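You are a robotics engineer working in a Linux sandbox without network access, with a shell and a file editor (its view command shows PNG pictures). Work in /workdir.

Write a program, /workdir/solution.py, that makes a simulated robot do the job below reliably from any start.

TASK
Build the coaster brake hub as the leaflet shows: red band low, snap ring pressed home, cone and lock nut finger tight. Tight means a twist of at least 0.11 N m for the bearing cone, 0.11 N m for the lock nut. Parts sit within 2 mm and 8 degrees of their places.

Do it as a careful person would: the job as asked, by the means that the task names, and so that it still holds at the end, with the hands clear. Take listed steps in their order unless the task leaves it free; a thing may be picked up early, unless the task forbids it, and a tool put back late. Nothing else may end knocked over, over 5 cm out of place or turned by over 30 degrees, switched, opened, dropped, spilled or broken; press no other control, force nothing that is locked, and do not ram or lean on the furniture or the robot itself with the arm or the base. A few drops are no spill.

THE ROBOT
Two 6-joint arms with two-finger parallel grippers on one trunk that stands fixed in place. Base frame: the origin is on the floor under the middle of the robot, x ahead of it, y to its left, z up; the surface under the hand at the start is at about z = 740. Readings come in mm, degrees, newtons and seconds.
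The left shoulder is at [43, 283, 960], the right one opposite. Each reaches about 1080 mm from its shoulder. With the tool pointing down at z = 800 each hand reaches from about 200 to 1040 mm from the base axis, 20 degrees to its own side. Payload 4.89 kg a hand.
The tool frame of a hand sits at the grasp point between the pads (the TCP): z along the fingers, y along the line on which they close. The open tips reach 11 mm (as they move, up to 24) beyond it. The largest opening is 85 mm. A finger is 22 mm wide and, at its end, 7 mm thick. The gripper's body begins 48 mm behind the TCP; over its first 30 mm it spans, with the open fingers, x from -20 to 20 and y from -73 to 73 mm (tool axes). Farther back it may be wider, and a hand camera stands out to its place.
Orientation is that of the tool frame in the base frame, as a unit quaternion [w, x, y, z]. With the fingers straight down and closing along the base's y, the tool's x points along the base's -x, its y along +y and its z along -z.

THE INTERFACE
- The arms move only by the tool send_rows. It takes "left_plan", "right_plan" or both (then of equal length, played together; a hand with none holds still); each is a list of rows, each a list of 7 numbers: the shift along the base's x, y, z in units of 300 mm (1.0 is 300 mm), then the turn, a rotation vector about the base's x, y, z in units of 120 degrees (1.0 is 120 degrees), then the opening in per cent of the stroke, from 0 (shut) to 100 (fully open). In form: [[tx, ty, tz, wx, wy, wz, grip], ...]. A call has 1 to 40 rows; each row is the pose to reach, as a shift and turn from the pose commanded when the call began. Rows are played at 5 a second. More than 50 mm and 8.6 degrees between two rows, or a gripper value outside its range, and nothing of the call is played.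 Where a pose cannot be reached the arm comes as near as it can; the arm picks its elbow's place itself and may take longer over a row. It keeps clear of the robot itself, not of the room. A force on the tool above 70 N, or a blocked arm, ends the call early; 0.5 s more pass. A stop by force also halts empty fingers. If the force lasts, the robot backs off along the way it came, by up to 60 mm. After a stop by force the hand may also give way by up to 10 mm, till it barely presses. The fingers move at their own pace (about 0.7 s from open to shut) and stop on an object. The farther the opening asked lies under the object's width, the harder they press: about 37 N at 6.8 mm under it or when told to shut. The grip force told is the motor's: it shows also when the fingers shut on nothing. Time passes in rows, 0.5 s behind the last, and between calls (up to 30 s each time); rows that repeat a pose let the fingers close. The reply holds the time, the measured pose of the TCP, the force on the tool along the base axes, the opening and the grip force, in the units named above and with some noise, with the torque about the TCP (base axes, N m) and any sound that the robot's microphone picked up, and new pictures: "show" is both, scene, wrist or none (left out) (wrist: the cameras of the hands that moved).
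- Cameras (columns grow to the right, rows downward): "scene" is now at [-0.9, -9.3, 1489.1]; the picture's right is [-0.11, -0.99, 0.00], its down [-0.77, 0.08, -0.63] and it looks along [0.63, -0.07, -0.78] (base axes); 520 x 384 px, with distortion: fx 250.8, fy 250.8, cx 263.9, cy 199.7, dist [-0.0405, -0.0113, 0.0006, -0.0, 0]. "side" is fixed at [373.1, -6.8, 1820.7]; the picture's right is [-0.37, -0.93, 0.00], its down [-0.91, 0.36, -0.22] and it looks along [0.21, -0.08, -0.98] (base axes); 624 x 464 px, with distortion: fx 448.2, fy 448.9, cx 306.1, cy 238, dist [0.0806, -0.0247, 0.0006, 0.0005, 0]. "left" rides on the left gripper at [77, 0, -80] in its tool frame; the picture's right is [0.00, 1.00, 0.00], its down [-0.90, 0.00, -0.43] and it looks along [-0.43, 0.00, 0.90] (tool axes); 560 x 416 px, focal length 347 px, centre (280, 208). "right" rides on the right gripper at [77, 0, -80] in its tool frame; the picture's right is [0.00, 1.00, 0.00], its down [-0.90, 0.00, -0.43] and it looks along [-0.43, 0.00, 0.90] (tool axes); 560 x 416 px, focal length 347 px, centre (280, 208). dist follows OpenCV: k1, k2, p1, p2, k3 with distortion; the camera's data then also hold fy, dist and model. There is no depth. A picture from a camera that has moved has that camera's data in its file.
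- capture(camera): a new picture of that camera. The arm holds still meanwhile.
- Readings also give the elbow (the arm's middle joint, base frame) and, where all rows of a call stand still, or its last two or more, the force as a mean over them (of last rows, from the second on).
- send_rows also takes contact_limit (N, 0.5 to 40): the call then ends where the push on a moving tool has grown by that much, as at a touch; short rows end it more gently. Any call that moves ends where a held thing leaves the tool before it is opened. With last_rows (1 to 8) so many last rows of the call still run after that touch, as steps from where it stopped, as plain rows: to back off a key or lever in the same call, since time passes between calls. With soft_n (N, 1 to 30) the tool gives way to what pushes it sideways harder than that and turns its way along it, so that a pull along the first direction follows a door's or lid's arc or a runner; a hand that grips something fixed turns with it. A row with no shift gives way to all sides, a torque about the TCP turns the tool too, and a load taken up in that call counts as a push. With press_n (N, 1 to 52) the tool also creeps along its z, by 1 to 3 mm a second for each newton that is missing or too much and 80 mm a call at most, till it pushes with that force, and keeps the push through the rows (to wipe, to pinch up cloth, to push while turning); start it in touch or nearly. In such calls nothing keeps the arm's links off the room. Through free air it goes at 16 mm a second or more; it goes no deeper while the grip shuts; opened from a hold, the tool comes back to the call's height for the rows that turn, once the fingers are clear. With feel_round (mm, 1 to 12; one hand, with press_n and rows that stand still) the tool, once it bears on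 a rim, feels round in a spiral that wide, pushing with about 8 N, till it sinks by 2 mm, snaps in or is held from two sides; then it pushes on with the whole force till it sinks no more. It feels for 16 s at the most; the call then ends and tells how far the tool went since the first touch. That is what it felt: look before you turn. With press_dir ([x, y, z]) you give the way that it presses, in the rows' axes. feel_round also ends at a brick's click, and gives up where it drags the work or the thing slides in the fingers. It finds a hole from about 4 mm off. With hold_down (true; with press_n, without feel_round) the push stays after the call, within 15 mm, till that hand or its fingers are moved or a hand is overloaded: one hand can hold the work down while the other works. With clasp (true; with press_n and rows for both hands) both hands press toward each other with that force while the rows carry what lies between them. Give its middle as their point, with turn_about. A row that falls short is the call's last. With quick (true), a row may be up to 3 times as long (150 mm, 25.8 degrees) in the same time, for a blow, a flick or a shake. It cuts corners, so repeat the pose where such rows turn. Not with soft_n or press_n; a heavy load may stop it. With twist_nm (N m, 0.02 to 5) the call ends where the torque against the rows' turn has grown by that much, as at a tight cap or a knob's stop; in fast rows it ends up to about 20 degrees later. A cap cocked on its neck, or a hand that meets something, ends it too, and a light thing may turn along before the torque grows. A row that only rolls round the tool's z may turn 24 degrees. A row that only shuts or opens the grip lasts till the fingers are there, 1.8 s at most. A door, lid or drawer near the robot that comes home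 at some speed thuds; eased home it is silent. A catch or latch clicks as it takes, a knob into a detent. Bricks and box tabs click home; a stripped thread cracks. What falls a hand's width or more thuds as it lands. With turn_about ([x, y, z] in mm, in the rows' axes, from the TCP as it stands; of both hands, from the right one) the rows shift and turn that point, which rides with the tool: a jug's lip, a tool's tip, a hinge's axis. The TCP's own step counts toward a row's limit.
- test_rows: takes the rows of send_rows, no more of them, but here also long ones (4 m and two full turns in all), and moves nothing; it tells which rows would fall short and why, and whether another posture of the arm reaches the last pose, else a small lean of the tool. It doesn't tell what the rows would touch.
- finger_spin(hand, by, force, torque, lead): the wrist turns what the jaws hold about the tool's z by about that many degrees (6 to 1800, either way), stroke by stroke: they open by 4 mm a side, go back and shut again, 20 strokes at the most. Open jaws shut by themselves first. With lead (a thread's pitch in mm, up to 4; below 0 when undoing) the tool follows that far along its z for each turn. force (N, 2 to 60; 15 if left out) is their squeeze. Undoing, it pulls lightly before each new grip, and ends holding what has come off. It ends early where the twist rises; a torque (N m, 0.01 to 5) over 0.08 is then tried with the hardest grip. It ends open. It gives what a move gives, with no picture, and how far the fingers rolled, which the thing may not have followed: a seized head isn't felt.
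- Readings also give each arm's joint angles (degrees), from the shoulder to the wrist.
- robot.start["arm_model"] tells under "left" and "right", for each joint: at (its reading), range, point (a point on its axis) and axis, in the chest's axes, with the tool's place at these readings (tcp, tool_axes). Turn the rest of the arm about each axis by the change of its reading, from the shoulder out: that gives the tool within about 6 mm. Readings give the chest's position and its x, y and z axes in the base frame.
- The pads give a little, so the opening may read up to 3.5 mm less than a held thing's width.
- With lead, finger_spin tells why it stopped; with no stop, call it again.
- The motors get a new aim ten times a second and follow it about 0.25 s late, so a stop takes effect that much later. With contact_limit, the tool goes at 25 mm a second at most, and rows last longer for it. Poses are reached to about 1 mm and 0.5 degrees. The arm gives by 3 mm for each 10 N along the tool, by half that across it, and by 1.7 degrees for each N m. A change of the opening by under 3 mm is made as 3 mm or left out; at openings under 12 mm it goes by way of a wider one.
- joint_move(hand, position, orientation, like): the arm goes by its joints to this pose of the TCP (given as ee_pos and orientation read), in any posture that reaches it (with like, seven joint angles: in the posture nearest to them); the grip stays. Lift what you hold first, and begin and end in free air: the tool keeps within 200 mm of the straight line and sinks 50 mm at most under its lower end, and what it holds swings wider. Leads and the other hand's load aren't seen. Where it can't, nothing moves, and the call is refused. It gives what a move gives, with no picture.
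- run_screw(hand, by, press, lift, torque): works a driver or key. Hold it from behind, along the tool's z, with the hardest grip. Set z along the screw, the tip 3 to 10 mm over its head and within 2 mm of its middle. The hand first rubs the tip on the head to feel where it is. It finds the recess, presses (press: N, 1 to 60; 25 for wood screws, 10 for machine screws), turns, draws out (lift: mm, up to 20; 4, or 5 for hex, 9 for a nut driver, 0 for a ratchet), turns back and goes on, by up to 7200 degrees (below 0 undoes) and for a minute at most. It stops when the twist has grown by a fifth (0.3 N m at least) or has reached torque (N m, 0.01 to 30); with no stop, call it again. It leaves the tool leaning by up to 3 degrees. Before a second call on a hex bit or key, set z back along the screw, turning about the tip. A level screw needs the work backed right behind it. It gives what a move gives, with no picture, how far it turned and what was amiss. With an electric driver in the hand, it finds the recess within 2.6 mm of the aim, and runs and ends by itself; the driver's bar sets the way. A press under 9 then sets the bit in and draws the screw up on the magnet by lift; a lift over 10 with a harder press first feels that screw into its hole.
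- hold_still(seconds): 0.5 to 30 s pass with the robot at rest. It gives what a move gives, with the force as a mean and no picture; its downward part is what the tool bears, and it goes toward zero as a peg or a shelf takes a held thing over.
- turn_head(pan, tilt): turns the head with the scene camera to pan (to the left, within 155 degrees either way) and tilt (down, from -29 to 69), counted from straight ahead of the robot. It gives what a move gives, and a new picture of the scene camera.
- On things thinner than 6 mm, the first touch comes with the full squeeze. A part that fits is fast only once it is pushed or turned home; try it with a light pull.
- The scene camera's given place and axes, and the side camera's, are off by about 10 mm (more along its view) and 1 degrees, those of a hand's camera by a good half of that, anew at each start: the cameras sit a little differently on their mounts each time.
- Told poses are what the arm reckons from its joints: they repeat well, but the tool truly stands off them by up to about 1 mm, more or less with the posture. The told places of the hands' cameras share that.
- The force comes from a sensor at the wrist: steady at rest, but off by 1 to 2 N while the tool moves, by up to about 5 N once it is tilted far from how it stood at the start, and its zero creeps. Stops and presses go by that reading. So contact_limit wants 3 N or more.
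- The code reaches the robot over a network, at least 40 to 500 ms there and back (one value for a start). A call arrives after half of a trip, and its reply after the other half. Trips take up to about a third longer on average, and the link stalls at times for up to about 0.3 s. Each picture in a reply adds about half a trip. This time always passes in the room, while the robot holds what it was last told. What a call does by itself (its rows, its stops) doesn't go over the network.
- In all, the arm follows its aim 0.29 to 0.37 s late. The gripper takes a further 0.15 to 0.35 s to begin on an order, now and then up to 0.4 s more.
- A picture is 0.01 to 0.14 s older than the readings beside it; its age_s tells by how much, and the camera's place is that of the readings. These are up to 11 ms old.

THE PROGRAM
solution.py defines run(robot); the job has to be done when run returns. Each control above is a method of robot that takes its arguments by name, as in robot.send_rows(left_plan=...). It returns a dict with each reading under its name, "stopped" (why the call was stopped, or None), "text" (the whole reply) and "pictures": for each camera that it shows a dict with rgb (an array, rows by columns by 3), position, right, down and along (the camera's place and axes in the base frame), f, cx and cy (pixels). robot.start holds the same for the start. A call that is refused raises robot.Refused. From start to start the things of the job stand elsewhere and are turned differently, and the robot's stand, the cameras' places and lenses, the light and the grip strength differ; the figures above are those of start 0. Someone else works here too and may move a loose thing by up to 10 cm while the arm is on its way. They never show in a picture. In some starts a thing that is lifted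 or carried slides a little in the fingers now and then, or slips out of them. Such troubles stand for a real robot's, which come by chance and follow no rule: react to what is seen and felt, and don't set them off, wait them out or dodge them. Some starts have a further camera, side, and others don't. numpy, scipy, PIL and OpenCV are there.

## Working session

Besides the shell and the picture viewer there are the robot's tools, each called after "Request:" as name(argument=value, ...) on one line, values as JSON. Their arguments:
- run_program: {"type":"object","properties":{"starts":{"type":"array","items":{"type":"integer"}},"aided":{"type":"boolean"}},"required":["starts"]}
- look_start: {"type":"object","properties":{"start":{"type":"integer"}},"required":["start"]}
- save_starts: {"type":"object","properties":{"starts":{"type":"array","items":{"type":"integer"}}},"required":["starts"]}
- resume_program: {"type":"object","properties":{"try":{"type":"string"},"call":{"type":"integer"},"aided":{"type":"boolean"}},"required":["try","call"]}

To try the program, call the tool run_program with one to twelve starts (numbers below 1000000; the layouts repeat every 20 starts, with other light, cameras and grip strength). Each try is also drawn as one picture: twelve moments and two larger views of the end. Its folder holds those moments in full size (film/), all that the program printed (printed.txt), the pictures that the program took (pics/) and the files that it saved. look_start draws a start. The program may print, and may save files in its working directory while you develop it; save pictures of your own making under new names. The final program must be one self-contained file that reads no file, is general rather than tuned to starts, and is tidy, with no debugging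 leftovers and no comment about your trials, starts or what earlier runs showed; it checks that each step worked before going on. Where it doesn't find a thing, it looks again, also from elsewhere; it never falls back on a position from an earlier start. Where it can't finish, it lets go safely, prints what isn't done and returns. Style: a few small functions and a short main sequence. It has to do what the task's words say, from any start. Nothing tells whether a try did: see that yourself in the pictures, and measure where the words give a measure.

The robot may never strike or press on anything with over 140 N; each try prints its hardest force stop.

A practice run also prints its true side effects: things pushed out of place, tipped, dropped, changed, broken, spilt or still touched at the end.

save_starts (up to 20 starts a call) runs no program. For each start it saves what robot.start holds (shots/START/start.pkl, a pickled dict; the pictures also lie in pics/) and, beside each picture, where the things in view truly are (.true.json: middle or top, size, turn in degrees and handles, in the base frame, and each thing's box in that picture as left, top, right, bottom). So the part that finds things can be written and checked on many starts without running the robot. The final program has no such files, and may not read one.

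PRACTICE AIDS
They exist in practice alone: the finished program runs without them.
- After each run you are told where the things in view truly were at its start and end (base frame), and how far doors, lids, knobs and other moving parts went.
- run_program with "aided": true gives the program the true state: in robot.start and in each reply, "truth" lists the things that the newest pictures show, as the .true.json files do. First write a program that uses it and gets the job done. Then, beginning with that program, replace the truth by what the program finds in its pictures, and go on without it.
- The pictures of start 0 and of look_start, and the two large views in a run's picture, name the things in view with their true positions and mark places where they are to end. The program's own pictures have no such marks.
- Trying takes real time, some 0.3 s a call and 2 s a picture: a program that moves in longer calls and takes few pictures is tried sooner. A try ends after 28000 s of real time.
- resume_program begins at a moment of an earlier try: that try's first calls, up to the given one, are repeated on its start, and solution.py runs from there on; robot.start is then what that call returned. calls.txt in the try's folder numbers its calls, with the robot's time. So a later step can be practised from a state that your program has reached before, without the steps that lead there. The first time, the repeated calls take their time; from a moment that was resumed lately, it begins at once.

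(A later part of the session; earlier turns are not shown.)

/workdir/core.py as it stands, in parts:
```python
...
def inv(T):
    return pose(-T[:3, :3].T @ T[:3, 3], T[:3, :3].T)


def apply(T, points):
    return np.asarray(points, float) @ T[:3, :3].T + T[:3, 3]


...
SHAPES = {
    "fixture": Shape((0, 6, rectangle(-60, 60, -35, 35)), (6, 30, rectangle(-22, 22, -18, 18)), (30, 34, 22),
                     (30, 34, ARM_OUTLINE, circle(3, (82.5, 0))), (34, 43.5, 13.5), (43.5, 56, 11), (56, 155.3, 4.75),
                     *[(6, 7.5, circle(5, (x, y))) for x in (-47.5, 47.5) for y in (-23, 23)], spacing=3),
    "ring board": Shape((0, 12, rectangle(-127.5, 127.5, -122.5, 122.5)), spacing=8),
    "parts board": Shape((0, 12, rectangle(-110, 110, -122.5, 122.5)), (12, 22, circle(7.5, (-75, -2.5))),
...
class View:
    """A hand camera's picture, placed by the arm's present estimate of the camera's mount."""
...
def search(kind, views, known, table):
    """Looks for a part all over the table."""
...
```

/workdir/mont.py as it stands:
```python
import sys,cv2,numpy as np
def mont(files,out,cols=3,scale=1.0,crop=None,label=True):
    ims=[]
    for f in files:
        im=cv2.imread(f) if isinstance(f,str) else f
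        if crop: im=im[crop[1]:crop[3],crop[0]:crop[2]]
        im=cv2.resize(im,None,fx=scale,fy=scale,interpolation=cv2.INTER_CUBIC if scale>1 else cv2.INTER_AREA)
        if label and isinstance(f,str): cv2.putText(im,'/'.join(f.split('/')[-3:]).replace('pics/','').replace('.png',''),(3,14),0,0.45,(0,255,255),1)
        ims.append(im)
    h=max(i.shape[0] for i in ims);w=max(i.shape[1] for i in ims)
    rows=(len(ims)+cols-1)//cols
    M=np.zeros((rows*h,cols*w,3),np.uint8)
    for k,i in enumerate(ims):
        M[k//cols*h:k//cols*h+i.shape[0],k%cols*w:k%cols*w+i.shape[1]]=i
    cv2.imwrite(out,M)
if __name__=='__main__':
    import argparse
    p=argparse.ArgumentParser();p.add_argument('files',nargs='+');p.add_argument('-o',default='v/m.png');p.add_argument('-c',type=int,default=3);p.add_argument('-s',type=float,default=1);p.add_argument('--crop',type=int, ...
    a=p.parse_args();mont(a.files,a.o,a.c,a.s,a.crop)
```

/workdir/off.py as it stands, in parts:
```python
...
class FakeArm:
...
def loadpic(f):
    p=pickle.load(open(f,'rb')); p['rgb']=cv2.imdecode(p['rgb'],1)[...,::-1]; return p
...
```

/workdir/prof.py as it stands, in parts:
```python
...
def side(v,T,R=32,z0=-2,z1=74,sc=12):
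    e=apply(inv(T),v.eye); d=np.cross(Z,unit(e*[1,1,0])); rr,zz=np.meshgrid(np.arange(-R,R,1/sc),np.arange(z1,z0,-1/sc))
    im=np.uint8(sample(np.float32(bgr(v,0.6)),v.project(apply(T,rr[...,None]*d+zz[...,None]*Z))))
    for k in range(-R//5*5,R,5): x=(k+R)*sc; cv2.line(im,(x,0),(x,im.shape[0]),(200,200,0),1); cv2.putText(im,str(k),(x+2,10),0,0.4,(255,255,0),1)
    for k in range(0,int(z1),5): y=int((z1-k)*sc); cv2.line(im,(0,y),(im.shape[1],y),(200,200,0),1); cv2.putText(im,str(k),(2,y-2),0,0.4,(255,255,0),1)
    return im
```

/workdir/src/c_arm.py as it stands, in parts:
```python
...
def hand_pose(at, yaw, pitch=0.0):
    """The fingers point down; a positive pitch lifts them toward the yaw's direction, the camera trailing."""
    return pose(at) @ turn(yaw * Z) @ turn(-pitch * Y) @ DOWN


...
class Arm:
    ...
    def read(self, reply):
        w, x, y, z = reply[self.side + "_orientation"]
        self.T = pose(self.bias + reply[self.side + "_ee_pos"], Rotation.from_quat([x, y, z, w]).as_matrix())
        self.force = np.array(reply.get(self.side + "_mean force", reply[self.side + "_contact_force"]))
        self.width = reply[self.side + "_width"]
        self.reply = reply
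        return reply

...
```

```bash
cd /workdir; sort -k2 -n /tmp/mem.txt | tail -1; cat > tr.sh <<'E'
# tr.sh RUN [before] [which trouble no]
grep -v '  seat ' runs/$1/notes.txt | grep -B${2:-12} -m${3:-1} TROUBLE | tail -n $((${2:-12}+1)) | cut -c1-${4:-150}
E
echo "== 0"; bash tr.sh 024_start0 28; echo "== 3";  bash tr.sh 024_start3 24; grep -A14 -m1 TROUBLE runs/024_start3/notes.txt | cut -c1-150; echo == 5; bash tr.sh 024_start5 5; bash tr.sh 024_start5 6 2;  bash tr.sh 024_start5 30 3
```

```text
24 2921.98 391.62
== 0
[169]      wiggle 1.8 72 [0.59 0.85] -0.4 [-3.9  -1.35  5.53]
[170]      wiggle 1.8 108 [0.19 1.15] -0.5 [-1.48 -1.04  5.03]
[171]      wiggle 1.8 144 [0.09 1.15] -0.5 [-0.46  0.66  4.82]
[172]      wiggle 1.8 180 [-0.51  0.25] -0.5 [-0.67  2.48  5.04]
[173]      wiggle 1.8 216 [-0.91 -0.65] -0.4 [-1.56  2.9   5.27]
[174]      wiggle 1.8 252 [-0.71 -0.65] -0.4 [-4.7   4.36  5.64]
[175]      wiggle 1.8 288 [-0.61 -0.65] -0.4 [-7.36  4.7   5.98]
[176]      wiggle 1.8 324 [0.29 0.05] -0.3 [-6.64  3.16  5.66]
[177]    feel  it sank and bears again, or is held from two side [-0.11  1.75  2.11] [-1.96  0.88  3.83]
[178]    sink  the force on the tool changed 3.1 [-1.8  0.7  0.5]
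[179]      wiggle 0.9 0 [0.39 0.85] 0.0 [-4.52  2.22  5.81]
[180]      wiggle 0.9 60 [0.39 0.85] 0.0 [-3.23  1.    5.92]
[181]      wiggle 0.9 120 [0.29 0.75] 0.0 [-0.99  0.66  5.62]
[182]      wiggle 0.9 180 [-0.11  0.35] 0.0 [-0.7   2.17  5.61]
[183]      wiggle 0.9 240 [ 0.09 -0.45] -0.1 [-2.3   2.75  5.75]
[184]      wiggle 0.9 300 [ 0.19 -0.45] -0.1 [-4.49  3.74  6.  ]
[185]      wiggle 1.8 0 [ 0.39 -0.35] -0.2 [-7.83  1.71  6.62]
[186]      wiggle 1.8 36 [ 0.49 -0.15] -0.2 [-6.1  -1.33  6.47]
[187]      wiggle 1.8 72 [0.19 0.55] -0.3 [-3.59 -3.39  6.11]
[188]      wiggle 1.8 108 [-0.01  0.95] -0.2 [-1.23 -1.37  5.74]
[189]      wiggle 1.8 144 [-0.11  0.95] -0.2 [-0.27  0.37  5.55]
[190]      wiggle 1.8 180 [-0.31  0.55] 0.0 [-0.59  2.25  5.6 ]
[191]      wiggle 1.8 216 [-1.21 -0.55] 0.1 [-0.87  3.35  5.65]
[192]      wiggle 1.8 252 [-0.91 -0.65] 0.0 [-3.93  3.97  6.2 ]
[193]      wiggle 1.8 288 [-0.81 -0.65] 0.0 [-4.79  4.28  6.33]
[194]      wiggle 1.8 324 [ 0.29 -0.35] -0.3 [-6.36  2.67  6.49]
[195]    feel  [-1.21  0.15  3.11] [-1.81  0.89  3.  ]
[196]    sink  the force on the tool changed 2.7 [-1.2  1.1 -0.2]
[196] TROUBLE the clutch spring does not go down
== 3
[431]   hover 0.58 [1.   0.63] [-0.11 -0.26  0.  ]
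[433]    sink  -0.2 [ 0.4 -0.2 -0.4]
[434]   grip 22.7 [-0.06  0.31 -0.23] [ 0.43 -0.08 -0.05]
[437]   in hand 0.50 (0.48) [ 1.59  0.27 -0.57] [ 0.    0.39 -0.  ] width 22.7
[437]   axle 0.71 [-0.79  0.16  0.  ]
[439]    sink  1.0 [ 0.9 -0.1 -0.5]
[440]    settle 0.45 [-0.38 -0.01  6.11]
[441]    sink the force on the tool changed  2.1 [0.7 0.1 0.8]
[442]      wiggle 0.9 0 [ 0.62 -0.31] -0.1 [-0.68  0.12  3.55]
[443]      wiggle 0.9 60 [0.62 0.49] -0.1 [ 0.13 -1.39  3.58]
[444]      wiggle 0.9 120 [0.22 0.99] -0.1 [ 1.65 -1.63  3.54]
[445]      wiggle 0.9 180 [-0.38  0.69] -0.2 [1.6  0.94 3.27]
[446]      wiggle 0.9 240 [-0.18 -0.21] -0.1 [0.45 1.48 3.5 ]
[447]      wiggle 0.9 300 [ 0.62 -0.41] -0.1 [-0.84  0.48  3.31]
[448]      wiggle 1.8 0 [ 0.92 -0.11] -0.1 [-2.22 -0.79  3.32]
[449]      wiggle 1.8 36 [1.02 0.09] -0.1 [-2.75 -0.97  3.42]
[450]      wiggle 1.8 72 [1.22 1.29] 0.1 [ 0.57 -1.81  3.06]
[451]      wiggle 1.8 108 [-0.08  1.69] 0.0 [ 1.65 -1.    3.  ]
[452]      wiggle 1.8 144 [-0.58  1.79] 0.0 [ 1.82 -0.14  3.2 ]
[453]      wiggle 1.8 180 [-0.88  1.39] -0.3 [1.69 1.3  3.45]
[454]      wiggle 1.8 216 [-0.78  0.09] -0.2 [0.51 2.43 3.93]
[455]      wiggle 1.8 252 [-0.48 -0.01] -0.2 [-2.72  6.17  4.78]
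[456]      wiggle 1.8 288 [-0.28 -0.01] -0.2 [-3.36  6.78  4.82]
[457]      wiggle 1.8 324 [0.32 0.29] -0.1 [-5.22  5.02  4.93]
[457] TROUBLE the small ball ring does not go down
[457] TROUBLE the small ball ring does not go down
[462]   in hand 0.54 (0.54) [-0.22 -0.01  0.05] [-0.01  0.65 -0.  ] width 22.7
[464]    sink the force on the tool changed  2.9 [ 0.4  0.2 -0.5]
[515]   seat hub sprocket 0
[515]   seat large dust cover 0
[515]   seat small dust cover 0
[515]   seat large ball ring 0
[515]   seat large ball ring 0
[515]   seat small ball ring [7. 0.]
[515]   seat snap ring 0
[515]   seat lock nut [2.79 0.6 ]
[515]   found bearing cone 1.51 [ 451.95 -284.76  745.5 ] tilt 0
[515]   found small ball ring 0.68 [1008.46   68.68  742.5 ] tilt 0
[515] STEP 12 small ball ring t=1103
[515] TROUBLE no small ball ring is to be seen
== 5
[142]   seated 0.64 [0.6  0.64 0.37] [-1.34 -0.46  4.13] [ 1.37 -3.76 -0.08] [([551.0, -9.0, 803.0], 162.0, 0, [796.0, 810.0])]
[148]   seated 0.62 [0.62 0.56 0.43] [0.06 0.46 1.24] [ 0.41 -1.55 -0.06] [([551.0, -9.0, 803.0], 162.0, 0, [796.0, 810.0])]
[148] STEP 3 brake shoe t=310
[153]   inspect 1.52 [ 579.75 -186.79  765.  ] [ 0.31 -0.12  0.  ] tilt 0.0 yaw -122 ['1.52/0', '1.52/0', '1.52/0', '1.21/0']
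[153]   plan right pitch -14 side -4 held [ 6.97  0.   36.22] yaws -122 0 tilts 14 14 [550.79  -9.71 785.  ]
[156] TROUBLE the brake shoe is no longer where it was
[234]   plan right pitch -28 side 4 held [-19.3    0.    33.09] yaws 22 0 tilts 28 28 [550.79  -9.71 785.  ]
[237]   hover 0.75 [1.  0.8] [-1.1  -0.09  0.  ]
[239]    sink  -0.8 [0.  0.3 0.4]
[240]   grip 31.5 [-0.37  0.21 -0.81] [-0.1   0.12  0.64]
[243]   in hand 0.70 (0.70) [-0.96 -0.55 -0.35] [-0.04  0.96  0.04] width 31.5
[243]   axle 0.61 [-1.07 -0.27  0.  ]
[246] TROUBLE the right arm does not reach its goal
[432]      wiggle 1.8 0 [1.24 0.49] 0.0 [-2.12 -0.69  3.91]
[433]      wiggle 1.8 36 [1.34 0.79] 0.0 [-2.7  -2.25  3.87]
[434]      wiggle 1.8 72 [0.84 0.99] 0.0 [-0.81 -2.51  3.3 ]
[435]      wiggle 1.8 108 [0.14 1.19] -0.1 [ 1.29 -2.13  2.94]
[436]      wiggle 1.8 144 [-0.36  1.09] -0.1 [ 1.65 -0.56  2.55]
[437]      wiggle 1.8 180 [-0.86  0.59] -0.3 [1.41 1.03 2.95]
[438]      wiggle 1.8 216 [-0.96  0.09] -0.3 [0.58 1.74 3.24]
[439]      wiggle 1.8 252 [-0.56 -0.51] -0.2 [-0.79  1.41  3.83]
[440]      wiggle 1.8 288 [ 0.54 -0.81] -0.3 [-1.59  0.57  3.79]
[441]      wiggle 1.8 324 [ 0.84 -0.71] -0.3 [-1.56 -0.27  3.86]
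[442]    feel  [-2.46  0.29  3.17] [-0.16  0.18  1.52]
[443]    sink  the force on the tool changed 4.1 [-0.2 -0.2 -1.8]
[444]      wiggle 0.9 0 [ 0.84 -0.11] -0.1 [-1.58  0.78  2.04]
[445]      wiggle 0.9 60 [0.74 0.59] -0.1 [-1.19 -1.    2.72]
[446]      wiggle 0.9 120 [0.34 0.49] -0.1 [ 1.08 -0.44  2.76]
[447]      wiggle 0.9 180 [0.04 0.19] 0.0 [ 1.26 -0.26  2.94]
[448]      wiggle 0.9 240 [ 0.04 -0.11] 0.0 [0.47 1.35 2.96]
[449]      wiggle 0.9 300 [ 0.34 -0.31] 0.1 [-1.14  1.48  3.24]
[450]      wiggle 1.8 0 [ 1.44 -0.01] -0.1 [-2.57 -0.26  3.32]
[451]      wiggle 1.8 36 [1.14 0.39] -0.1 [-1.39 -2.05  3.11]
[452]      wiggle 1.8 72 [0.94 0.59] 0.0 [-1.11 -2.43  3.05]
[453]      wiggle 1.8 108 [0.04 1.19] 0.0 [ 0.95 -2.26  2.99]
[454]      wiggle 1.8 144 [-0.56  1.09] -0.1 [ 1.68 -0.49  2.9 ]
[455]      wiggle 1.8 180 [-1.36  0.69] -0.1 [1.61 0.45 2.98]
[456]      wiggle 1.8 216 [-1.56 -0.81] -0.1 [0.29 1.34 2.96]
[457]      wiggle 1.8 252 [-1.26 -1.01] 0.0 [-1.09  1.15  3.26]
[458]      wiggle 1.8 288 [ 0.24 -1.21] -0.2 [-2.16  0.27  3.72]
[459]      wiggle 1.8 324 [ 0.54 -1.01] -0.2 [-2.12 -0.86  3.77]
[460]    feel  it sank and bears again, or is held from two side [ 1.74 -0.21  3.17] [-0.28 -0.27  1.68]
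[461]    sink  the force on the tool changed 4.2 [-0.4  0.  -0.8]
[461] TROUBLE the hub shell does not go down
```

```bash
cd /workdir && cat > tr.sh <<'E'
# tr.sh RUN [before] [which trouble no]
grep -v '  seat \|wiggle' runs/$1/notes.txt | grep -B${2:-12} -m${3:-1} TROUBLE | tail -n $((${2:-12}+1)) | cut -c1-${4:-150}
E
echo "== 0"; bash tr.sh 024_start0 14; grep -h -A12 "STEP 2" runs/024_start0/notes.txt | grep -v wiggle| tail -10 | cut -c1-190; echo == 5; sed -n '244,246p' runs/024_start5/log.txt | cut -c1-200; bash tr.sh 024_start5 22 3; echo == 7; bash tr.sh 024_start7 22;  grep "spins" runs/024_start7/notes.txt | cut -c1-200; grep -n "70\.\| N" runs/024_start7/log.txt | grep stopped | cut -c1-400
```

```text
== 0
[131]   plan right pitch -28 side 7.5 held [-10.79  -0.    27.15] yaws 30 15 tilts 28 28 [ 550.72 -161.19  796.  ]
[134]   hover 0.59 [1.   0.55] [ 0.44 -0.14  0.  ]
[136]    sink  -0.2 [-1.1  0.6  0.3]
[137]   grip 16.0 [ 0.89  0.2  -0.22] [-0.94  0.32  0.33]
[140]   in hand 0.64 (0.59) [ 1.24 -0.08 -2.07] [-0.01 -7.7  -0.01] width 16.0
[140]   axle 0.63 [-0.26  0.07  0.  ]
[141]    settle 0.35 [ -0.11   0.15 102.61]
[142]    sink : the force on the tool change 3.3 [-1.7  0.8  1.4]
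[159]    feel  it sank and bears again, or is held from two side [-1.71  1.55  2.41] [-2.12  1.69  3.61]
[160]    sink  the force on the tool changed 3.4 [-1.5  0.4  1. ]
[177]    feel  it sank and bears again, or is held from two side [-0.11  1.75  2.11] [-1.96  0.88  3.83]
[178]    sink  the force on the tool changed 3.1 [-1.8  0.7  0.5]
[195]    feel  [-1.21  0.15  3.11] [-1.81  0.89  3.  ]
[196]    sink  the force on the tool changed 2.7 [-1.2  1.1 -0.2]
[196] TROUBLE the clutch spring does not go down
[388]   plan right pitch -28 side 7.5 held [-10.79   0.    27.15] yaws 0 15 tilts 28 28 [ 550.72 -161.19  796.  ]
[391]   hover 0.55 [1.   0.54] [0.21 0.23 0.  ]
[393]    sink  0.3 [-1.5  0.6 -0.2]
[394]   grip 15.6 [-0.23 -0.14  0.28] [-1.62  0.54  0.27]
[397]   in hand 0.62 (0.57) [-1.98  0.18  6.01] [0.02 7.71 0.01] width 15.6
[397]   axle 0.76 [-0.24  0.06  0.  ]
[398]    settle 0.35 [  0.13  -0.08 102.34]
[399]    sink : the force on the tool change 75.0 [-1.   0.7 -0.8]
[401]    sink  0.7 [-0.8  3.7  1.7]
[410]   seated 0.64 [0.64 0.64 0.46] [-0.47 -0.36  1.62] [1.54 0.31 0.13] [([550.0, -160.0, 803.0], 49.0, 0, [796.0, 810.0])]
== 5
249 525 525.1 send_rows {'right_plan': 17, 'contact_limit': 25} [537.9, -8.1, 933.1] 31.5 [-0.3, 0.4, 0.0] [-0.06, -0.08, 0.01] 
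250 526 527.3 send_rows {'right_plan': 7} [388.0, 2.1, 792.9] 31.5 [-0.1, 1.1, -0.8] [-0.16, -0.01, 0.06] 
251 527 528.6 send_rows {'right_plan': 3} [392.5, 2.3, 800.2] 31.5 [0.1, 0.4, -0.5] [-0.07, -0.01, -0.01] 
[373] STEP 6 hub shell t=753
[373]   pinch right 1.8994855476770942 6
[376]    sink  -0.0 [ 0.8  1.1 -0.9]
[380]    settle 0.6 [-0.08 -0.48  0.16]
[381]   pinched 31.5 [-0.07  0.24 -0.84]
[387]   inspect 1.25 [625.4  -86.47 775.  ] [-0.4  -0.99  0.  ] tilt 0.0 yaw -1 ['1.25/0', '1.21/179', '1.09/0', '1.00/9']
[387]   plan right pitch 0 side 0 held [ 0.    0.   82.97] yaws 14 30 tilts 0 0 [550.79  -9.71 778.  ]
[391]   hover 0.59 [1.   0.82] [-0.53  0.89  0.  ]
[393]    sink  0.4 [-0.4  0.  -0.7]
[394]   grip 46.5 [-0.28  0.19  0.4 ] [-0.5  -0.81  3.64]
[397]   in hand 0.60 (0.60) [-0.4   0.11 -0.77] [ 0.18  0.2  -0.  ] width 46.5
[397]   axle 0.00 [0. 0. 0.]
[401]    settle 0.55 [  0.34  -0.11 120.17]
[402]    sink  0.2 [-0.5  0.8 -1.5]
[406]    settle 0.6 [ 0.34 -0.31 32.87]
[407]    sink : the force on the tool change 4.0 [ 0.4 -0.2 -1.9]
[424]    feel  [-1.66  1.69  3.07] [-0.05 -0.05  1.46]
[425]    sink  the force on the tool changed 4.1 [ 0.1 -0.9 -0.9]
[442]    feel  [-2.46  0.29  3.17] [-0.16  0.18  1.52]
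[443]    sink  the force on the tool changed 4.1 [-0.2 -0.2 -1.8]
[460]    feel  it sank and bears again, or is held from two side [ 1.74 -0.21  3.17] [-0.28 -0.27  1.68]
[461]    sink  the force on the tool changed 4.2 [-0.4  0.  -0.8]
[461] TROUBLE the hub shell does not go down
== 7
[380]    settle 0.35 [-0.09  0.13 13.32]
[381]    sink  1.5 [-1.3 -0.6  3.9]
[389]   seated 0.65 [0.64 0.65 0.34] [-0.47 -1.13  1.45] [ 1.38  0.74 -0.36] [([550.0, -160.0, 855.0], -102.0, 0, [853.0, 856.0])]
[389] STEP 10 hub sprocket t=832
[395]    spins [0.58 0.57 0.61 0.66 0.59 0.56 0.58 0.55 0.56 0.56 0.55 0.55 0.55 0.55 0.56] [ 46.  53.  62.  69.  77.  86.  92. 103. 109. 117. 125. 13
[399]   inspect 1.50 [561.55 -24.29 765.5 ] [0.13 0.07 0.  ] tilt 0.0 yaw -82 ['1.15/0', '1.04/1', '0.99/1', '0.98/1']
[399]    spins [0.64 0.56 0.56 0.56 0.56 0.59 0.56 0.56 0.56 0.59 0.58 0.56 0.56 0.56] [ -82.  -57.  -31.   -5.   21.   46.   72.   98.  123.  149.  1
[399]   plan right pitch 0 side 0 held [ 0.    0.   16.55] yaws 20 52 tilts 0 0 [ 550.52 -159.96  856.  ]
[402]   hover 0.61 [1.  0.8] [0.18 0.2  0.  ]
[404]    sink  -0.1 [-0.2  0.2  0.6]
[405]   grip 61.6 [ 0.37  0.06 -0.06] [ 0.19 -0.33  0.77]
[408]   in hand 0.41 (0.41) [ 1.14 -0.01 -0.94] [ 0.   -3.25 -0.  ] width 61.2
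[408]   axle 0.70 [-0.26 -0.54  0.  ]
[409]    settle 0.35 [-0.    0.16 41.83]
[410]    sink  0.2 [-0.6 -0.4 -0.1]
[410]    settle 0.35 [ 0.1  -0.04 10.23]
[411]    sink  the force on the tool changed 10.4 [-0.6 -0.4  1.7]
[426]    sink  2.7 [-1.7  0.   6.7]
[443]    feel  [-0.2  -0.44  1.93] [-0.11 -0.45  3.32]
[444]    sink  2.7 [-7.8  0.4 10.8]
[461]    feel  [-1.8  -0.94  2.13] [-0.21  0.49  3.73]
[462]    sink  2.9 [-2.  -1.  11.8]
[462] TROUBLE the hub sprocket does not go down
[395]    spins [0.58 0.57 0.61 0.66 0.59 0.56 0.58 0.55 0.56 0.56 0.55 0.55 0.55 0.55 0.56] [ 46.  53.  62.  69.  77.  86.  92. 103. 109. 117. 125. 134. 140. 149. 157.]
[399]    spins [0.64 0.56 0.56 0.56 0.56 0.59 0.56 0.56 0.56 0.59 0.58 0.56 0.56 0.56] [ -82.  -57.  -31.   -5.   21.   46.   72.   98.  123.  149.  175. -159. -134. -108.]
[527]    spins [0.66 0.6  0.57 0.58 0.54 0.53 0.54 0.54 0.55 0.56 0.56 0.55 0.59 0.58 0.6 ] [ 71.  77.  85.  94. 101. 109. 118. 125. 133. 142. 148. 157. 168. 174. 179.]
[531]    spins [0.61 0.54 0.54 0.54 0.55 0.57 0.54 0.54 0.54 0.57 0.55 0.54 0.54 0.54] [   2.   28.   54.   79.  105.  131.  156. -178. -152. -126. -101.  -75.  -49.  -24.]
[665]    spins [0.55 0.61 0.57 0.54 0.53 0.51 0.52 0.52 0.51 0.51 0.51 0.5  0.5  0.53 0.53] [  72.   80.   84.   95.  103.  111.  118.  128.  134.  143.  151.  157.  166.  175. -179.]
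[669]    spins [0.56 0.49 0.49 0.48 0.49 0.52 0.49 0.5  0.48 0.52 0.5  0.49 0.49 0.47] [   1.   27.   52.   78.  104.  130.  155. -179. -153. -128. -102.  -76.  -50.  -25.]
587:598 2102 1270.6 send_rows {'right_plan': 2, 'press_n': 4, 'feel_round': 3, 'press_dir': [0, 0, -1]} [564.0, -161.3, 879.8] 62.0 [-0.7, -1.5, 0.5] [0.09, -0.03, 0.03] the right tool went since the first touch: [7.3, 1.2, -2.1] | stopped in row 2 (right hand): it sank and bears again, or is held from two sides; the commanded pose is now the measured one
837:852 2892 1991.5 finger_spin {'hand': 'right', 'by': 1800, 'force': 15, 'torque': 0.2, 'lead': 1.5} [546.4, -160.4, 912.7] 9.2 [1.8, 3.9, 1.0] [-0.19, 0.15, 0.0] stops so far: 1, the hardest at 70 N | stopped: the force on the tool passed its limit at 70 N (the readings are from after the stop); the commanded pose is now the measured one | fingers rolled: 226.0 | strokes: 3
838:853 2899 2004.7 finger_spin {'hand': 'right', 'by': 1800, 'force': 15, 'torque': 0.2, 'lead': 1.5} [546.9, -160.8, 913.3] 16.0 [-0.2, -1.1, 0.5] [0.15, -0.03, 0.04] stops so far: 1, the hardest at 70 N | fingers rolled: 0.0 | strokes: 2 | stopped: the twist at the wrist rose to the torque asked for
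```

```bash
cd /workdir && for s in 0 7 11 14; do echo == $s; grep -A40 "STEP 13" runs/024_start$s/notes.txt | grep -v "seat \|found\|inspect\|hover\|settle\|axle" | cut -c1-210 | sed 's/the twist at the wrist rose to the torque asked for/TWIST/; s/the force on the tool/F/'; done; grep finger_spin runs/020_start0/log.txt | cut -c1-300
```

```text
== 0
[708] STEP 13 bearing cone t=1601
[712]   plan right pitch 0 side 0 held [ 0.    0.   27.12] yaws -0 15 tilts 0 0 [ 550.72 -161.19  866.5 ]
[717]    sink  0.5 [-0.1 -0.1 -0.4]
[718]   grip 24.8 [ 0.53 -0.39  0.5 ] [-0.36 -0.24 -0.32]
[721]   in hand 0.68 (0.68) [ 0.07 -0.1  -0.53] [-0.   -0.65  0.  ] width 24.8
[725]    sink  0.2 [-0.8  0.  -0.6]
[726]    sink  F changed 4.7 [-0.5 -0.1 -0.7]
[727]    spin [-1.35  0.33  3.24] None ['fingers rolled: 1050.0']
[728]    spin [-1.55  0.53  2.84] TWIST ['fingers rolled: 386.0']
[737]   seated 0.67 [0.67 0.61 0.46] [-0.41  0.05  0.58] [-1.24  0.25  0.17] [([550.0, -160.0, 872.0], -149.0, 0, [866.0, 877.0])]
[737] STEP 14 lock nut t=1763
[741]   plan right pitch 0 side 0 held [ 0.    0.   25.87] yaws -53 15 tilts 8 0 [ 550.72 -161.19  877.7 ]
[746]    sink  0.4 [ 0.  -0.6 -0.4]
[747]   grip 18.9 [-0.03 -0.88  0.45] [-0.1  -0.46 -0.26]
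[750]   in hand 0.87 (0.47) [ 1.89 -0.02 -1.3 ] [-0.01  8.23  0.01] width 18.9
[755]    sink  F changed 9.7 [-0.5 -0.2 -1.5]
[756]      wiggle 0.9 0 [-0.24  0.48] -1.6 [-3.05  0.41 -0.17]
[757]    sink  -0.6 [-3.   0.9 -0.4]
[758]    sink  F changed 7.5 [-3.6  0.2  0.3]
[759]    spin [-4.04  0.58 11.98] the grip shut on nothing ['fingers rolled: 967.0']
[760]    spin [-3.74  0.58 12.08] TWIST ['fingers rolled: 0.0']
[768]   seated 0.84 [0.84 0.77 0.77] [-0.12  0.03  3.14] [-0.35  0.17  5.39] [([550.0, -160.0, 885.0], 52.0, 0, [881.0, 889.0])]
== 7
[783] STEP 13 bearing cone t=1639
[787]   plan left pitch 14 side 4 held [-1.7   0.   29.84] yaws -165 -45 tilts 14 14 [ 708. -153.  740.]
[793]    sink  -0.3 [-1.1 -0.2  1.2]
[794]   grip 24.8 [-0.15  0.45 -0.35] [-0.89 -0.49  1.41]
[797]   in hand 0.23 (0.22) [ 1.5  -0.15 -0.07] [-0.01 -8.39  0.  ] width 24.8
[799]    sink F changed  9.1 [ 0.1 -0.2  1. ]
[808]   plan right pitch 0 side 0 held [ 0.    0.   27.12] yaws 15 15 tilts 0 0 [ 550.52 -159.96  866.5 ]
[813]    sink  -0.4 [ 0.3 -0.2 -0.1]
[814]   grip 24.8 [-0.32  0.81 -0.35] [ 0.16 -0.18  0.4 ]
[817]   in hand 0.62 (0.62) [ 0.36 -0.02 -0.4 ] [ 0.01 -1.04 -0.  ] width 24.8
[821]    sink  0.1 [ 0.2 -0.2  0.1]
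[822]    sink  F changed 4.6 [ 0.  -0.2  0.2]
[823]    spin [-1.15  0.22  3.11] None ['fingers rolled: 1050.0']
[824]    spin [-1.25  0.32  3.01] TWIST ['fingers rolled: 380.0']
[833]   seated 0.58 [0.58 0.51 0.4 ] [-0.92 -0.13  0.98] [-0.7   2.42  0.12] [([550.0, -160.0, 872.0], 164.0, 0, [866.0, 877.0])]
[833] STEP 14 lock nut t=1864
[837]   plan right pitch 0 side 0 held [ 0.    0.   25.87] yaws 2 15 tilts 11 0 [ 550.52 -159.96  877.7 ]
[842]    sink  0.7 [-0.3 -1.1  1.6]
[843]   grip 19.2 [0.48 0.2  0.72] [-0.29 -1.04  1.67]
[846]   in hand 0.48 (0.38) [ 1.33 -0.14  0.16] [-0.02  7.88  0.01] width 19.2
[849]    sink  -0.5 [ 0.5 -0.7  0.9]
[850]    sink  F changed 6.3 [ 0.3 -0.8  1.1]
[851]    spin [-2.61 -0.22  5.08] None ['fingers rolled: 1050.0']
[852]    spin [-2.61  0.28  9.38] F passed its limit at 70 N (the readings are from after the stop); the commanded pose is now the measured one ['fingers rolled: 226.0']
[853]    spin [-2.11 -0.12  9.98] TWIST ['fingers rolled: 0.0']
[862]   seated 0.79 [0.79 0.74 0.73] [ 0.05 -0.29  2.38] [-0.24  0.14  2.21] [([550.0, -160.0, 884.0], 49.0, 0, [880.0, 888.0])]
== 11
[576] STEP 13 bearing cone t=1300
[580]   plan right pitch 0 side 0 held [ 0.    0.   27.12] yaws 15 15 tilts 0 0 [ 599.65 -158.7   866.5 ]
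[585]    sink  -0.1 [0.1 0.  0.9]
[586]   grip 24.8 [-0.04 -0.36 -0.12] [-0.03  0.    1.18]
[589]   in hand 0.68 (0.68) [0.77 0.02 0.98] [-0.   -0.39  0.  ] width 24.8
[595]    sink  F changed 22.0 [-0.6 -0.5 -0.2]
[596]      wiggle 0.9 0 [ 0.3  -0.75] -0.2 [-5.28 -4.97  2.43]
[597]      wiggle 0.9 60 [ 0.2  -0.75] -0.5 [-3.05 -5.63  2.13]
[598]      wiggle 0.9 120 [-0.3  -0.55] -0.9 [-1.14 -5.71  1.33]
[599]      wiggle 0.9 180 [-0.3  -0.55] -1.0 [-0.98 -5.71  1.04]
[600]    sink  0.8 [ 0.9 -4.   2.3]
[601]    sink  F changed 5.7 [-2.  -2.6  1. ]
[602]    spin [-0.7  -0.95  4.33] None ['fingers rolled: 1050.0']
[603]    spin [-0.9  -1.45  3.63] TWIST ['fingers rolled: 381.0']
[612]   seated 0.59 [0.59 0.55 0.4 ] [-0.55 -0.12  0.26] [-0.09 -0.02  0.03] [([600.0, -160.0, 872.0], 13.0, 0, [866.0, 877.0])]
[612] STEP 14 lock nut t=1477
[616]   plan right pitch 0 side 0 held [ 0.    0.   25.87] yaws 41 15 tilts 10 0 [ 599.65 -158.7   877.7 ]
[621]    sink  -0.1 [-0.3  0.3 -0.2]
[622]   grip 19.2 [ 0.19  0.61 -0.12] [-0.41  0.22 -0.03]
[625]   in hand 0.51 (0.28) [-1.81 -0.05  2.42] [ 0.01  9.37 -0.  ] width 18.9
[631]    sink  F changed 7.3 [-0.1  0.8  1.1]
[632]      wiggle 0.9 0 [1.7 0.3] -0.1 [-1.83  0.19  3.82]
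[633]      wiggle 0.9 60 [1.7 0.4] -0.1 [ 0.49 -0.64  3.85]
[634]      wiggle 0.9 120 [0.4 0.7] -0.1 [ 1.22 -0.46  4.21]
[635]      wiggle 0.9 180 [0.  0.4] -0.1 [1.04 1.2  4.28]
[636]      wiggle 0.9 240 [0.3 0.2] 0.2 [-0.9   1.79  4.4 ]
[637]      wiggle 0.9 300 [ 1.2 -0.5] 0.1 [-1.68  1.1   4.52]
[638]      wiggle 1.8 0 [2.6 0.2] 0.1 [-1.36 -0.64  3.98]
[639]      wiggle 1.8 36 [2.4 1. ] 0.0 [ 0.   -1.57  3.79]
[640]      wiggle 1.8 72 [1.4 1.3] 0.1 [ 1.46 -0.48  3.95]
[641]      wiggle 1.8 108 [0.7 1.6] 0.1 [ 1.66 -0.41  3.97]
[642]      wiggle 1.8 144 [0.2 1.3] 0.1 [1.38 1.2  4.07]
[643]      wiggle 1.8 180 [-0.7  0.3] 0.1 [1.09 1.64 4.56]
== 14
[526] STEP 13 bearing cone t=1041
[530]   plan right pitch 0 side 0 held [ 0.    0.   27.12] yaws 1 15 tilts 0 0 [650.12 -58.93 866.5 ]
[535]    sink  -0.2 [ 0.1 -0.2  0.4]
[536]   grip 24.9 [-0.31  0.62 -0.22] [ 0.23 -0.23  0.67]
[539]   in hand 0.71 (0.71) [-0.1  -0.01 -0.54] [-0.01 -0.72  0.  ] width 24.9
[546]    sink  -0.6 [ 0.5 -0.6 -0.1]
[547]    sink  F changed 4.8 [ 0.4 -0.7  0.2]
[548]    spin [-0.15 -0.46  3.33] None ['fingers rolled: 1050.0']
[549]    spin [-0.15 -0.86  2.83] TWIST ['fingers rolled: 387.0']
[557]   seated 0.70 [0.7  0.64 0.46] [-0.61  0.09  0.37] [ 0.6  -0.02  0.19] [([650.0, -60.0, 872.0], -78.0, 0, [866.0, 877.0])]
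[557] STEP 14 lock nut t=1201
[561]   plan right pitch 0 side 0 held [ 0.    0.   25.87] yaws -7 15 tilts 10 0 [650.12 -58.93 877.7 ]
[566]    sink  0.8 [0.  0.1 0.5]
[567]   grip 18.9 [0.11 0.1  0.82] [0.66 0.08 0.47]
[570]   in hand 0.51 (0.31) [ 0.33 -0.07 -0.78] [ 0.    8.16 -0.  ] width 18.9
[576]    sink  -0.3 [0.1 0.1 0.4]
[577]    sink  F changed 6.2 [ 0.5 -0.4  0.6]
[578]    spin [-1.18 -0.59  6.  ] None ['fingers rolled: 1050.0']
[579]    spin [-0.98  0.81 10.5 ] the grip shut on nothing ['fingers rolled: 128.0']
[580]    spin [-0.88  1.01 10.5 ] TWIST ['fingers rolled: 0.0']
[588]   seated 0.38 [0.38 0.37 0.31 0.29 0.17] [-0.02 -0.97  1.36] [ 0.3  -0.17 -0.3 ] [([650.0, -60.0, 884.0], 135.0, 0, [880.0, 888.0])]
18 76 1074.9 finger_spin {'hand': 'right', 'by': 1800, 'force': 15, 'torque': 0.2, 'lead': 1.5} [550.1, -160.6, 905.5] 29.2 [-0.5, -0.2, -0.1] [0.03, -0.05, 0.01] stops so far: 3, the hardest at 70 N | fingers rolled: 1050.0 | strokes: 7
20 118 1137.9 finger_spin {'hand': 'right', 'by': 1800, 'force': 15, 'torque': 0.2, 'lead': 1.5} [550.1, -160.2, 903.8] 29.2 [0.1, 0.0, -0.5] [0.02, 0.02, 0.02] stops so far: 3, the hardest at 70 N | fingers rolled: 900.0 | strokes: 6
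22 143 1173.2 finger_spin {'hand': 'right', 'by': 1800, 'force': 15, 'torque': 0.2, 'lead': 1.5} [549.9, -160.4, 903.6] 29.2 [-0.8, -0.4, 0.0] [0.07, -0.09, 0.02] stops so far: 3, the hardest at 70 N | fingers rolled: 201.0 | strokes: 4 | stopped: the twist at the wrist rose to the torque asked for
```

```bash
cd /workdir && cat > t16.py <<'E'
# in-hand: truth vs expectation
from off import *
import sys
for d in sys.argv[1:]:
    L=open(d+'/notes.txt').read().split('\n'); kind=None; print(d)
    bias={}
    for i,l in enumerate(L):
        if m:=re.search(r'STEP \d+ (.*) t=',l): kind=m[1]
        if m:=re.search(r'plan (\w+) pitch (\S+).*held \[(.*?)\].*tilts (\d+) (\d+)',l): side,pitch,held,tl=m[1],m[2],np.array(m[3].split(),float),(m[4],m[5])
        if m:=re.search(r'grip (\S+) \[(.*?)\]',l): gerr=np.array(m[2].split(),float)
        if m:=re.match(r'\[(\d+)\]   in hand (\S+) \((\S+)\) \[(.*?)\] \[(.*?)\]',l):
            p=loadpic(d+'/pk/%04d.pkl'%int(m[1])); a=FakeArm(side); a.width=p['width']; v=View(p,a)
            ts=[t for t in p['truth'] if t['name']==kind]; 
            if not ts: continue
            t=min(ts,key=lambda t:np.linalg.norm(t['centre']-v.tool[:3,3]))
            mid=apply(inv(v.tool),t['centre']); R=inv(hand_pose((0,0,0),0,float(pitch)))[:3,:3]
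            e=mid-held-R@(SHAPES[kind].middle*[0,0,1]); up=np.degrees(np.arccos(-v.tool[2,2]))
            est=np.array(m[4].split(),float); rot=np.array(m[5].split(),float)
            if kind=='brake shoe': e[0]=np.nan
            if abs(np.nan_to_num(e)).max()>1.9 or abs(est).max()>1.2 or t['tilt']>2 or abs(rot[1])>2: print(' ',m[1],kind,side[0],pitch,tl,'true',e.round(1),'tilt',t['tilt'],'tool %.0f'%up,'| est',est.round(1),rot[1].round(0),m[2],m[3])
E
python3 t16.py runs/024_*
```

```text
runs/024_start0
  79 large dust cover r -28 ('32', '28') true [ 0.4  0.4 -0.8] tilt 4 tool 28 | est [-0.5  0.  -0.2] -1.0 0.70 0.70
  140 clutch spring r -28 ('28', '28') true [ 1.1  0.7 -0.7] tilt 0 tool 28 | est [ 1.2 -0.1 -2.1] -8.0 0.64 0.59
  202 clutch spring r -28 ('28', '28') true [ 2.8  0.7 -0.1] tilt 0 tool 35 | est [-0.8  0.2 -0.4] 0.0 0.63 0.63
  268 clutch spring r -28 ('28', '28') true [ 1.3  1.2 -1.3] tilt 0 tool 27 | est [ 1.2  0.  -1.8] -8.0 0.67 0.61
  332 clutch spring r -28 ('28', '28') true [ 2.1  1.6 -1. ] tilt 0 tool 35 | est [-1.   0.2 -0.6] -0.0 0.60 0.60
  397 clutch spring r -28 ('28', '28') true [ 0.2  0.9 -0.1] tilt 0 tool 28 | est [-2.   0.2  6. ] 8.0 0.62 0.57
  424 brake shoe r -14 ('14', '14') true [ nan  1.3 -3.2] tilt 0 tool 15 | est [-0.4  0.1 -0.4] 0.0 0.58 0.58
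  453 brake shoe r 14 ('14', '14') true [ nan  1.3 -3.5] tilt 0 tool 14 | est [-1.2  0.1  5.4] 6.0 0.67 0.66
  750 lock nut r 0 ('8', '0') true [ 1.3  1.3 -0. ] tilt 8 tool nan | est [ 1.9 -0.  -1.3] 8.0 0.87 0.47
runs/024_start11
  177 brake shoe r -28 ('28', '28') true [nan -1.  3.] tilt 0 tool 28 | est [-3.5 -0.2  4.6] 2.0 0.60 0.59
  191 brake shoe r -28 ('28', '28') true [ nan -0.5  3.2] tilt 2 tool 26 | est [0.  0.1 0.1] 0.0 0.70 0.70
  258 brake shoe r 14 ('14', '14') true [ nan -0.7 -3.2] tilt 0 tool 14 | est [-0.4  0.1 -0.2] -0.0 0.61 0.61
  476 hub sprocket r 0 ('0', '0') true [-1.5 -1.2 -0. ] tilt 1 tool 0 | est [-1.3 -0.  -1.1] -0.0 0.35 0.35
  523 snap ring r 0 ('0', '0') true [-0.1 -0.9 -1.9] tilt 1 tool 0 | est [-0.1  0.   0.2] -0.0 0.57 0.57
  625 lock nut r 0 ('10', '0') true [ 1.4 -0.7 -2. ] tilt 13 tool 0 | est [-1.8 -0.   2.4] 9.0 0.51 0.28
runs/024_start12
  78 large dust cover l -28 ('31', '28') true [ 0.3 -0.7  1.3] tilt 3 tool 28 | est [0.2 0.  0.6] -0.0 0.68 0.68
  105 large ball ring l -28 ('28', '28') true [ 0.1 -0.5  2.8] tilt 0 tool 28 | est [ 0.6 -0.   0.6] 0.0 0.58 0.58
  155 brake shoe r -14 ('14', '14') true [ nan -0.2 -3.8] tilt 2 tool 14 | est [-0.3  0.3 -0. ] -0.0 0.51 0.51
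  183 brake shoe r 14 ('14', '14') true [ nan  0.4 -4.2] tilt 0 tool 14 | est [-0.3 -0.   0.3] -1.0 0.63 0.63
  402 large ball ring l 0 ('0', '0') true [ 0.8 -0.4  2.1] tilt 0 tool 0 | est [0.8 0.1 0.4] 0.0 0.66 0.66
  430 driver r 0 ('0', '0') true [ 1.  -0.  -2.1] tilt 0 tool 0 | est [-0.1  0.   0.6] -0.0 0.43 0.43
  455 small dust cover l 0 ('0', '0') true [ 0.2 -0.6  1.9] tilt 0 tool 0 | est [-0.8 -0.   1.7] 1.0 0.51 0.50
runs/024_start14
  78 large dust cover l -28 ('28', '28') true [-0.5 -0.5  0.6] tilt 0 tool 28 | est [-0.7  0.1  1.3] 2.0 0.66 0.66
  128 clutch spring r -28 ('28', '28') true [ 1.2 -0.7 -1.3] tilt 0 tool 28 | est [-1.8 -0.1 -2.2] -8.0 0.61 0.58
  160 brake shoe r -14 ('14', '14') true [ nan -1.6 -2.4] tilt 0 tool 14 | est [0.  0.  0.1] -0.0 0.62 0.62
  188 brake shoe r -28 ('28', '28') true [ nan -0.8  4. ] tilt 0 tool 28 | est [ 1.  -0.1 -0.7] -0.0 0.65 0.62
  570 lock nut r 0 ('10', '0') true [ 1.1 -1.2 -0.9] tilt 10 tool 0 | est [ 0.3 -0.1 -0.8] 8.0 0.51 0.31
runs/024_start15
  78 large dust cover l -28 ('31', '28') true [-0.7 -0.1  1.8] tilt 3 tool 28 | est [-0.2 -0.   0.4] -0.0 0.75 0.75
  106 large ball ring l -28 ('28', '28') true [-1.1  0.9  2.6] tilt 0 tool 28 | est [0.3 0.  0.4] 0.0 0.56 0.56
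  137 clutch spring r -28 ('28', '28') true [ 1.2  0.5 -0.2] tilt 0 tool 28 | est [ 0.5  0.1 -0.1] -7.0 0.66 0.58
  205 brake shoe r -14 ('14', '14') true [ nan  0.7 -3.3] tilt 0 tool 15 | est [-0.  -0.1  0.5] -2.0 0.64 0.64
runs/024_start3
  78 large dust cover l -28 ('32', '28') true [-0.1 -0.1  1.3] tilt 4 tool 28 | est [-0.1 -0.   0.7] -0.0 0.69 0.69
  160 brake shoe r -14 ('14', '14') true [ nan  0.7 -3.6] tilt 0 tool 14 | est [-0.2  0.1  0.6] -2.0 0.64 0.64
  187 brake shoe r 14 ('14', '14') true [nan  1. -5.] tilt 0 tool 14 | est [-0.   0.  -0.1] -0.0 0.64 0.64
  215 clutch cone r -28 ('28', '28') true [ 2.1  0.7 -1. ] tilt 0 tool 29 | est [ 0.2 -0.   0.2] -1.0 0.66 0.66
  277 large ball ring l 0 ('0', '0') true [1.  0.1 2.1] tilt 0 tool 0 | est [0.2 0.  0.5] 0.0 0.62 0.62
  332 small dust cover l 0 ('0', '0') true [1.  0.5 1.7] tilt 0 tool 0 | est [-0.8 -0.   1.6] 1.0 0.48 0.47
  398 snap ring l 0 ('0', '0') true [-0.4  0.6  2.2] tilt 0 tool 0 | est [ 0. -0.  1.] 0.0 0.55 0.55
  437 small ball ring l 0 ('0', '0') true [0.9 0.6 1.6] tilt 0 tool 0 | est [ 1.6  0.3 -0.6] 0.0 0.50 0.48
runs/024_start5
  78 large dust cover l -28 ('32', '28') true [ 0.3 -0.2  1. ] tilt 4 tool 28 | est [0.4 0.  0.6] -1.0 0.68 0.68
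  132 clutch spring r -28 ('28', '28') true [ 0.2  0.2 -3.9] tilt 0 tool 28 | est [-0.8 -0.3 -0.7] -0.0 0.62 0.62
  217 brake shoe r -14 ('14', '14') true [ nan -1.1 -6.8] tilt 0 tool 14 | est [-2.6  0.  -1. ] -2.0 0.61 0.61
  325 brake shoe r 14 ('14', '14') true [ nan -0.7 -5.6] tilt 0 tool 14 | est [-2.6 -0.2  4.6] 6.0 0.66 0.63
  359 clutch cone r -28 ('28', '28') true [-0.4  0.  -3.7] tilt 0 tool 28 | est [-0.8  0.1 -1.1] 0.0 0.73 0.73
  603 hub shell r 0 ('0', '0') true [-0.8 -0.8 -2. ] tilt 0 tool nan | est [0.1 0.  0.1] 0.0 0.64 0.64
runs/024_start7
  79 large dust cover r -28 ('28', '28') true [ 1.2  0.9 -1.2] tilt 0 tool 28 | est [-1.7  0.2  3. ] -7.0 0.67 0.64
  138 clutch spring r -14 ('14', '14') true [0.6 0.  0.9] tilt 0 tool 14 | est [-0.4  0.1  2.1] -7.0 0.62 0.52
  181 brake shoe r -14 ('14', '14') true [ nan  0.3 -3.1] tilt 0 tool 14 | est [-0.3 -0.   0.6] -2.0 0.60 0.60
  208 brake shoe r -14 ('14', '14') true [ nan  0.1 -3.8] tilt 0 tool 14 | est [0.  0.  0.7] -2.0 0.61 0.61
  236 clutch cone r -28 ('28', '28') true [ 1.9  0.3 -1. ] tilt 0 tool 28 | est [ 0.3 -0.1  0.1] -0.0 0.72 0.72
  346 driver r 0 ('0', '0') true [ 4.2  0.1 -0.7] tilt 4 tool 0 | est [3.4 0.2 1.3] -1.0 0.47 0.22
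  408 hub sprocket r 0 ('0', '0') true [ 1.   0.4 -0.5] tilt 3 tool 0 | est [ 1.1 -0.  -0.9] -3.0 0.41 0.41
  604 hub sprocket r 0 ('0', '0') true [0.9 0.2 0.1] tilt 20 tool 0 | est [-1.9 -0.3 -0.9] 8.0 0.12 0.12
  678 hub sprocket r 0 ('0', '0') true [1.3 0.3 0.8] tilt 0 tool 0 | est [1.3 0.1 0.3] -0.0 0.62 0.62
  729 snap ring r 0 ('0', '0') true [ 0.6  0.4 -2.1] tilt 0 tool 1 | est [ 0.1 -0.  -0.2] -0.0 0.58 0.58
  767 small ball ring r 0 ('0', '0') true [ 2.   0.3 -1.8] tilt 0 tool 0 | est [-0.2 -0.  -0. ] -0.0 0.57 0.57
  797 bearing cone l 14 ('14', '14') true [ 2.1 -0.7 -0. ] tilt 46 tool 14 | est [ 1.5 -0.2 -0.1] -8.0 0.23 0.22
  817 bearing cone r 0 ('0', '0') true [ 1.2 -0.2 -2.3] tilt 0 tool 0 | est [ 0.4 -0.  -0.4] -1.0 0.62 0.62
  846 lock nut r 0 ('11', '0') true [ 2.2  0.7 -0.7] tilt 11 tool 1 | est [ 1.3 -0.1  0.2] 8.0 0.48 0.38/workdir/t16.py:17: RuntimeWarning: invalid value encountered in arccos
  e=mid-held-R@(SHAPES[kind].middle*[0,0,1]); up=np.degrees(np.arccos(-v.tool[2,2]))
```

```bash
cd /workdir && echo == 12; for k in 1 2 3; do bash tr.sh 024_start12 4 $k 170; grep -A22 -m$k TROUBLE runs/024_start12/notes.txt | tail -22 | grep found | head -3 | cut -c1-100; done; echo == 14; bash tr.sh 024_start14 3; echo == 15; bash tr.sh 024_start15 3;  grep "found large" runs/024_start15/notes.txt; echo == 11;  bash tr.sh 024_start11 6; grep -n "^24[3-8] " runs/024_start5/log.txt | cut -c1-130
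```

```text
== 12
[203]   plan right pitch -28 side 0 held [-6.81  0.   32.88] yaws 15 14 tilts 28 28 [600.25 -61.01 807.  ]
[206]   hover 0.56 [1.   0.76] [0.13 0.06 0.  ]
[208]    sink  -0.2 [-1.7  0.7  0. ]
[209]   grip 30.8 [ 0.38 -0.03 -0.17] [-1.32  0.7   0.4 ]
[210] TROUBLE the right arm was stopped: stopped in row 7 (right hand): the held thing left the tool; the commanded pose is now the measured one
[261]   found hub shell 1.34 [ 705.54 -239.9   787.  ] tilt 0
[261]   found driver 1.44 [717.22 -11.56 760.  ] tilt 0
[261]   found clutch cone 1.47 [ 496.48 -131.08  752.  ] tilt 0
[302]   plan right pitch 0 side 0 held [ 0.    0.   82.97] yaws -0 14 tilts 0 0 [600.25 -61.01 778.  ]
[305]   hover 0.54 [0.97 0.78] [-0.05  0.09  0.  ]
[307]    sink  -0.2 [ 0.  -0.4 -0.6]
[308]   grip 46.7 [-0.52 -0.21 -0.21] [-0.15 -0.33 -0.38]
[309] TROUBLE the right arm was stopped: stopped in row 7 (right hand): the held thing left the tool; the commanded pose is now the measured one
[357]   found hub shell 1.36 [ 704.22 -235.89  787.  ] tilt 0
[357]   found driver 1.44 [717.26 -11.48 760.  ] tilt 0
[357]   found bearing cone 1.51 [ 596.69 -240.41  757.5 ] tilt 0
[542]   plan left pitch 0 side 7.5 held [-7.5   0.   26.18] yaws -10 -31 tilts 0 0 [600.25 -61.01 862.7 ]
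[545]   hover 0.67 [1.  0.7] [-0.01  0.26  0.  ]
[547]    sink  0.2 [ 0.  -0.2 -0.2]
[548]   grip 0.0 [0.43 0.18 0.21] [-0.39 -1.41  2.65]
[548] TROUBLE the small ball ring is not between the fingers
[596]   found bearing cone 1.52 [ 596.61 -240.45  757.5 ] tilt 0
== 14
[443]   hover 0.54 [1.   0.62] [ 0.02 -0.01  0.  ]
[445]    sink  0.5 [-0.2 -0.5  0.2]
[446]   grip 0.0 [-0.27 -0.24  0.46] [-0.14 -0.76  3.71]
[446] TROUBLE the small ball ring is not between the fingers
== 15
[307]   hover 0.65 [1.   0.79] [-0.17 -0.11  0.  ]
[309]    sink  -0.1 [0.1 0.2 0. ]
[310]   grip 40.0 [-0.22 -0.23 -0.15] [0.11 0.23 0.04]
[312] TROUBLE the left arm was stopped: stopped in row 9 (left hand): the held thing left the tool; the commanded pose is now the measured one
[362]   found large ball ring 0.55 [716.17 -12.94 749.  ] tilt 0
[409]   found large ball ring 0.59 [716.27 -13.08 749.  ] tilt 0
[457]   found large ball ring 0.52 [716.07  -8.48 749.  ] tilt 0
[503]   found large ball ring 0.57 [716.39 -12.64 749.  ] tilt 0
== 11
[177]   in hand 0.60 (0.59) [-3.48 -0.22  4.63] [-0.01  1.87  0.01] width 31.6
[177]   axle 0.78 [-0.38 -0.06  0.  ]
[183]    settle 0.6 [ 0.16  0.5  14.23]
[184]    sink  0.1 [ 0.5 -0.9  1.5]
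[185]    in False [ 0.76 -0.    1.53] [-1.5 -3.2  2.5]
[186]    sink  0.0 [-0.8 -3.7  2.4]
[186] TROUBLE the brake shoe does not sit down
238:243 516 None capture {'camera': 'right'} None None None None taken
239:244 518 515.3 send_rows {'right_plan': 7} [543.0, -9.0, 847.5] 31.5 [0.3, -0.5, 7.4] [-0.02, -0.13, 0.0] 
240:245 519 516.6 send_rows {'right_plan': 3} [542.9, -9.0, 847.5] 31.5 [3.9, -0.5, 13.1] [-0.04, -0.04, -0.01] 
241:246 520 517.9 send_rows {'right_plan': 3} [542.6, -9.1, 847.6] 31.5 [8.2, -0.6, 17.2] [-0.22, 0.13, -0.15] 
242:247 521 519.2 send_rows {'left_plan': 3} [379.6, 559.9, 1101.0] 85.2 [0.0, 0.0, 1.0] [-0.01, 0.0, 0.01] 
243:248 522 520.5 send_rows {'right_plan': 3} [542.6, -9.1, 847.6] 31.5 [8.3, -0.4, 16.9] [-0.22, 0.16, -0.13] 
```

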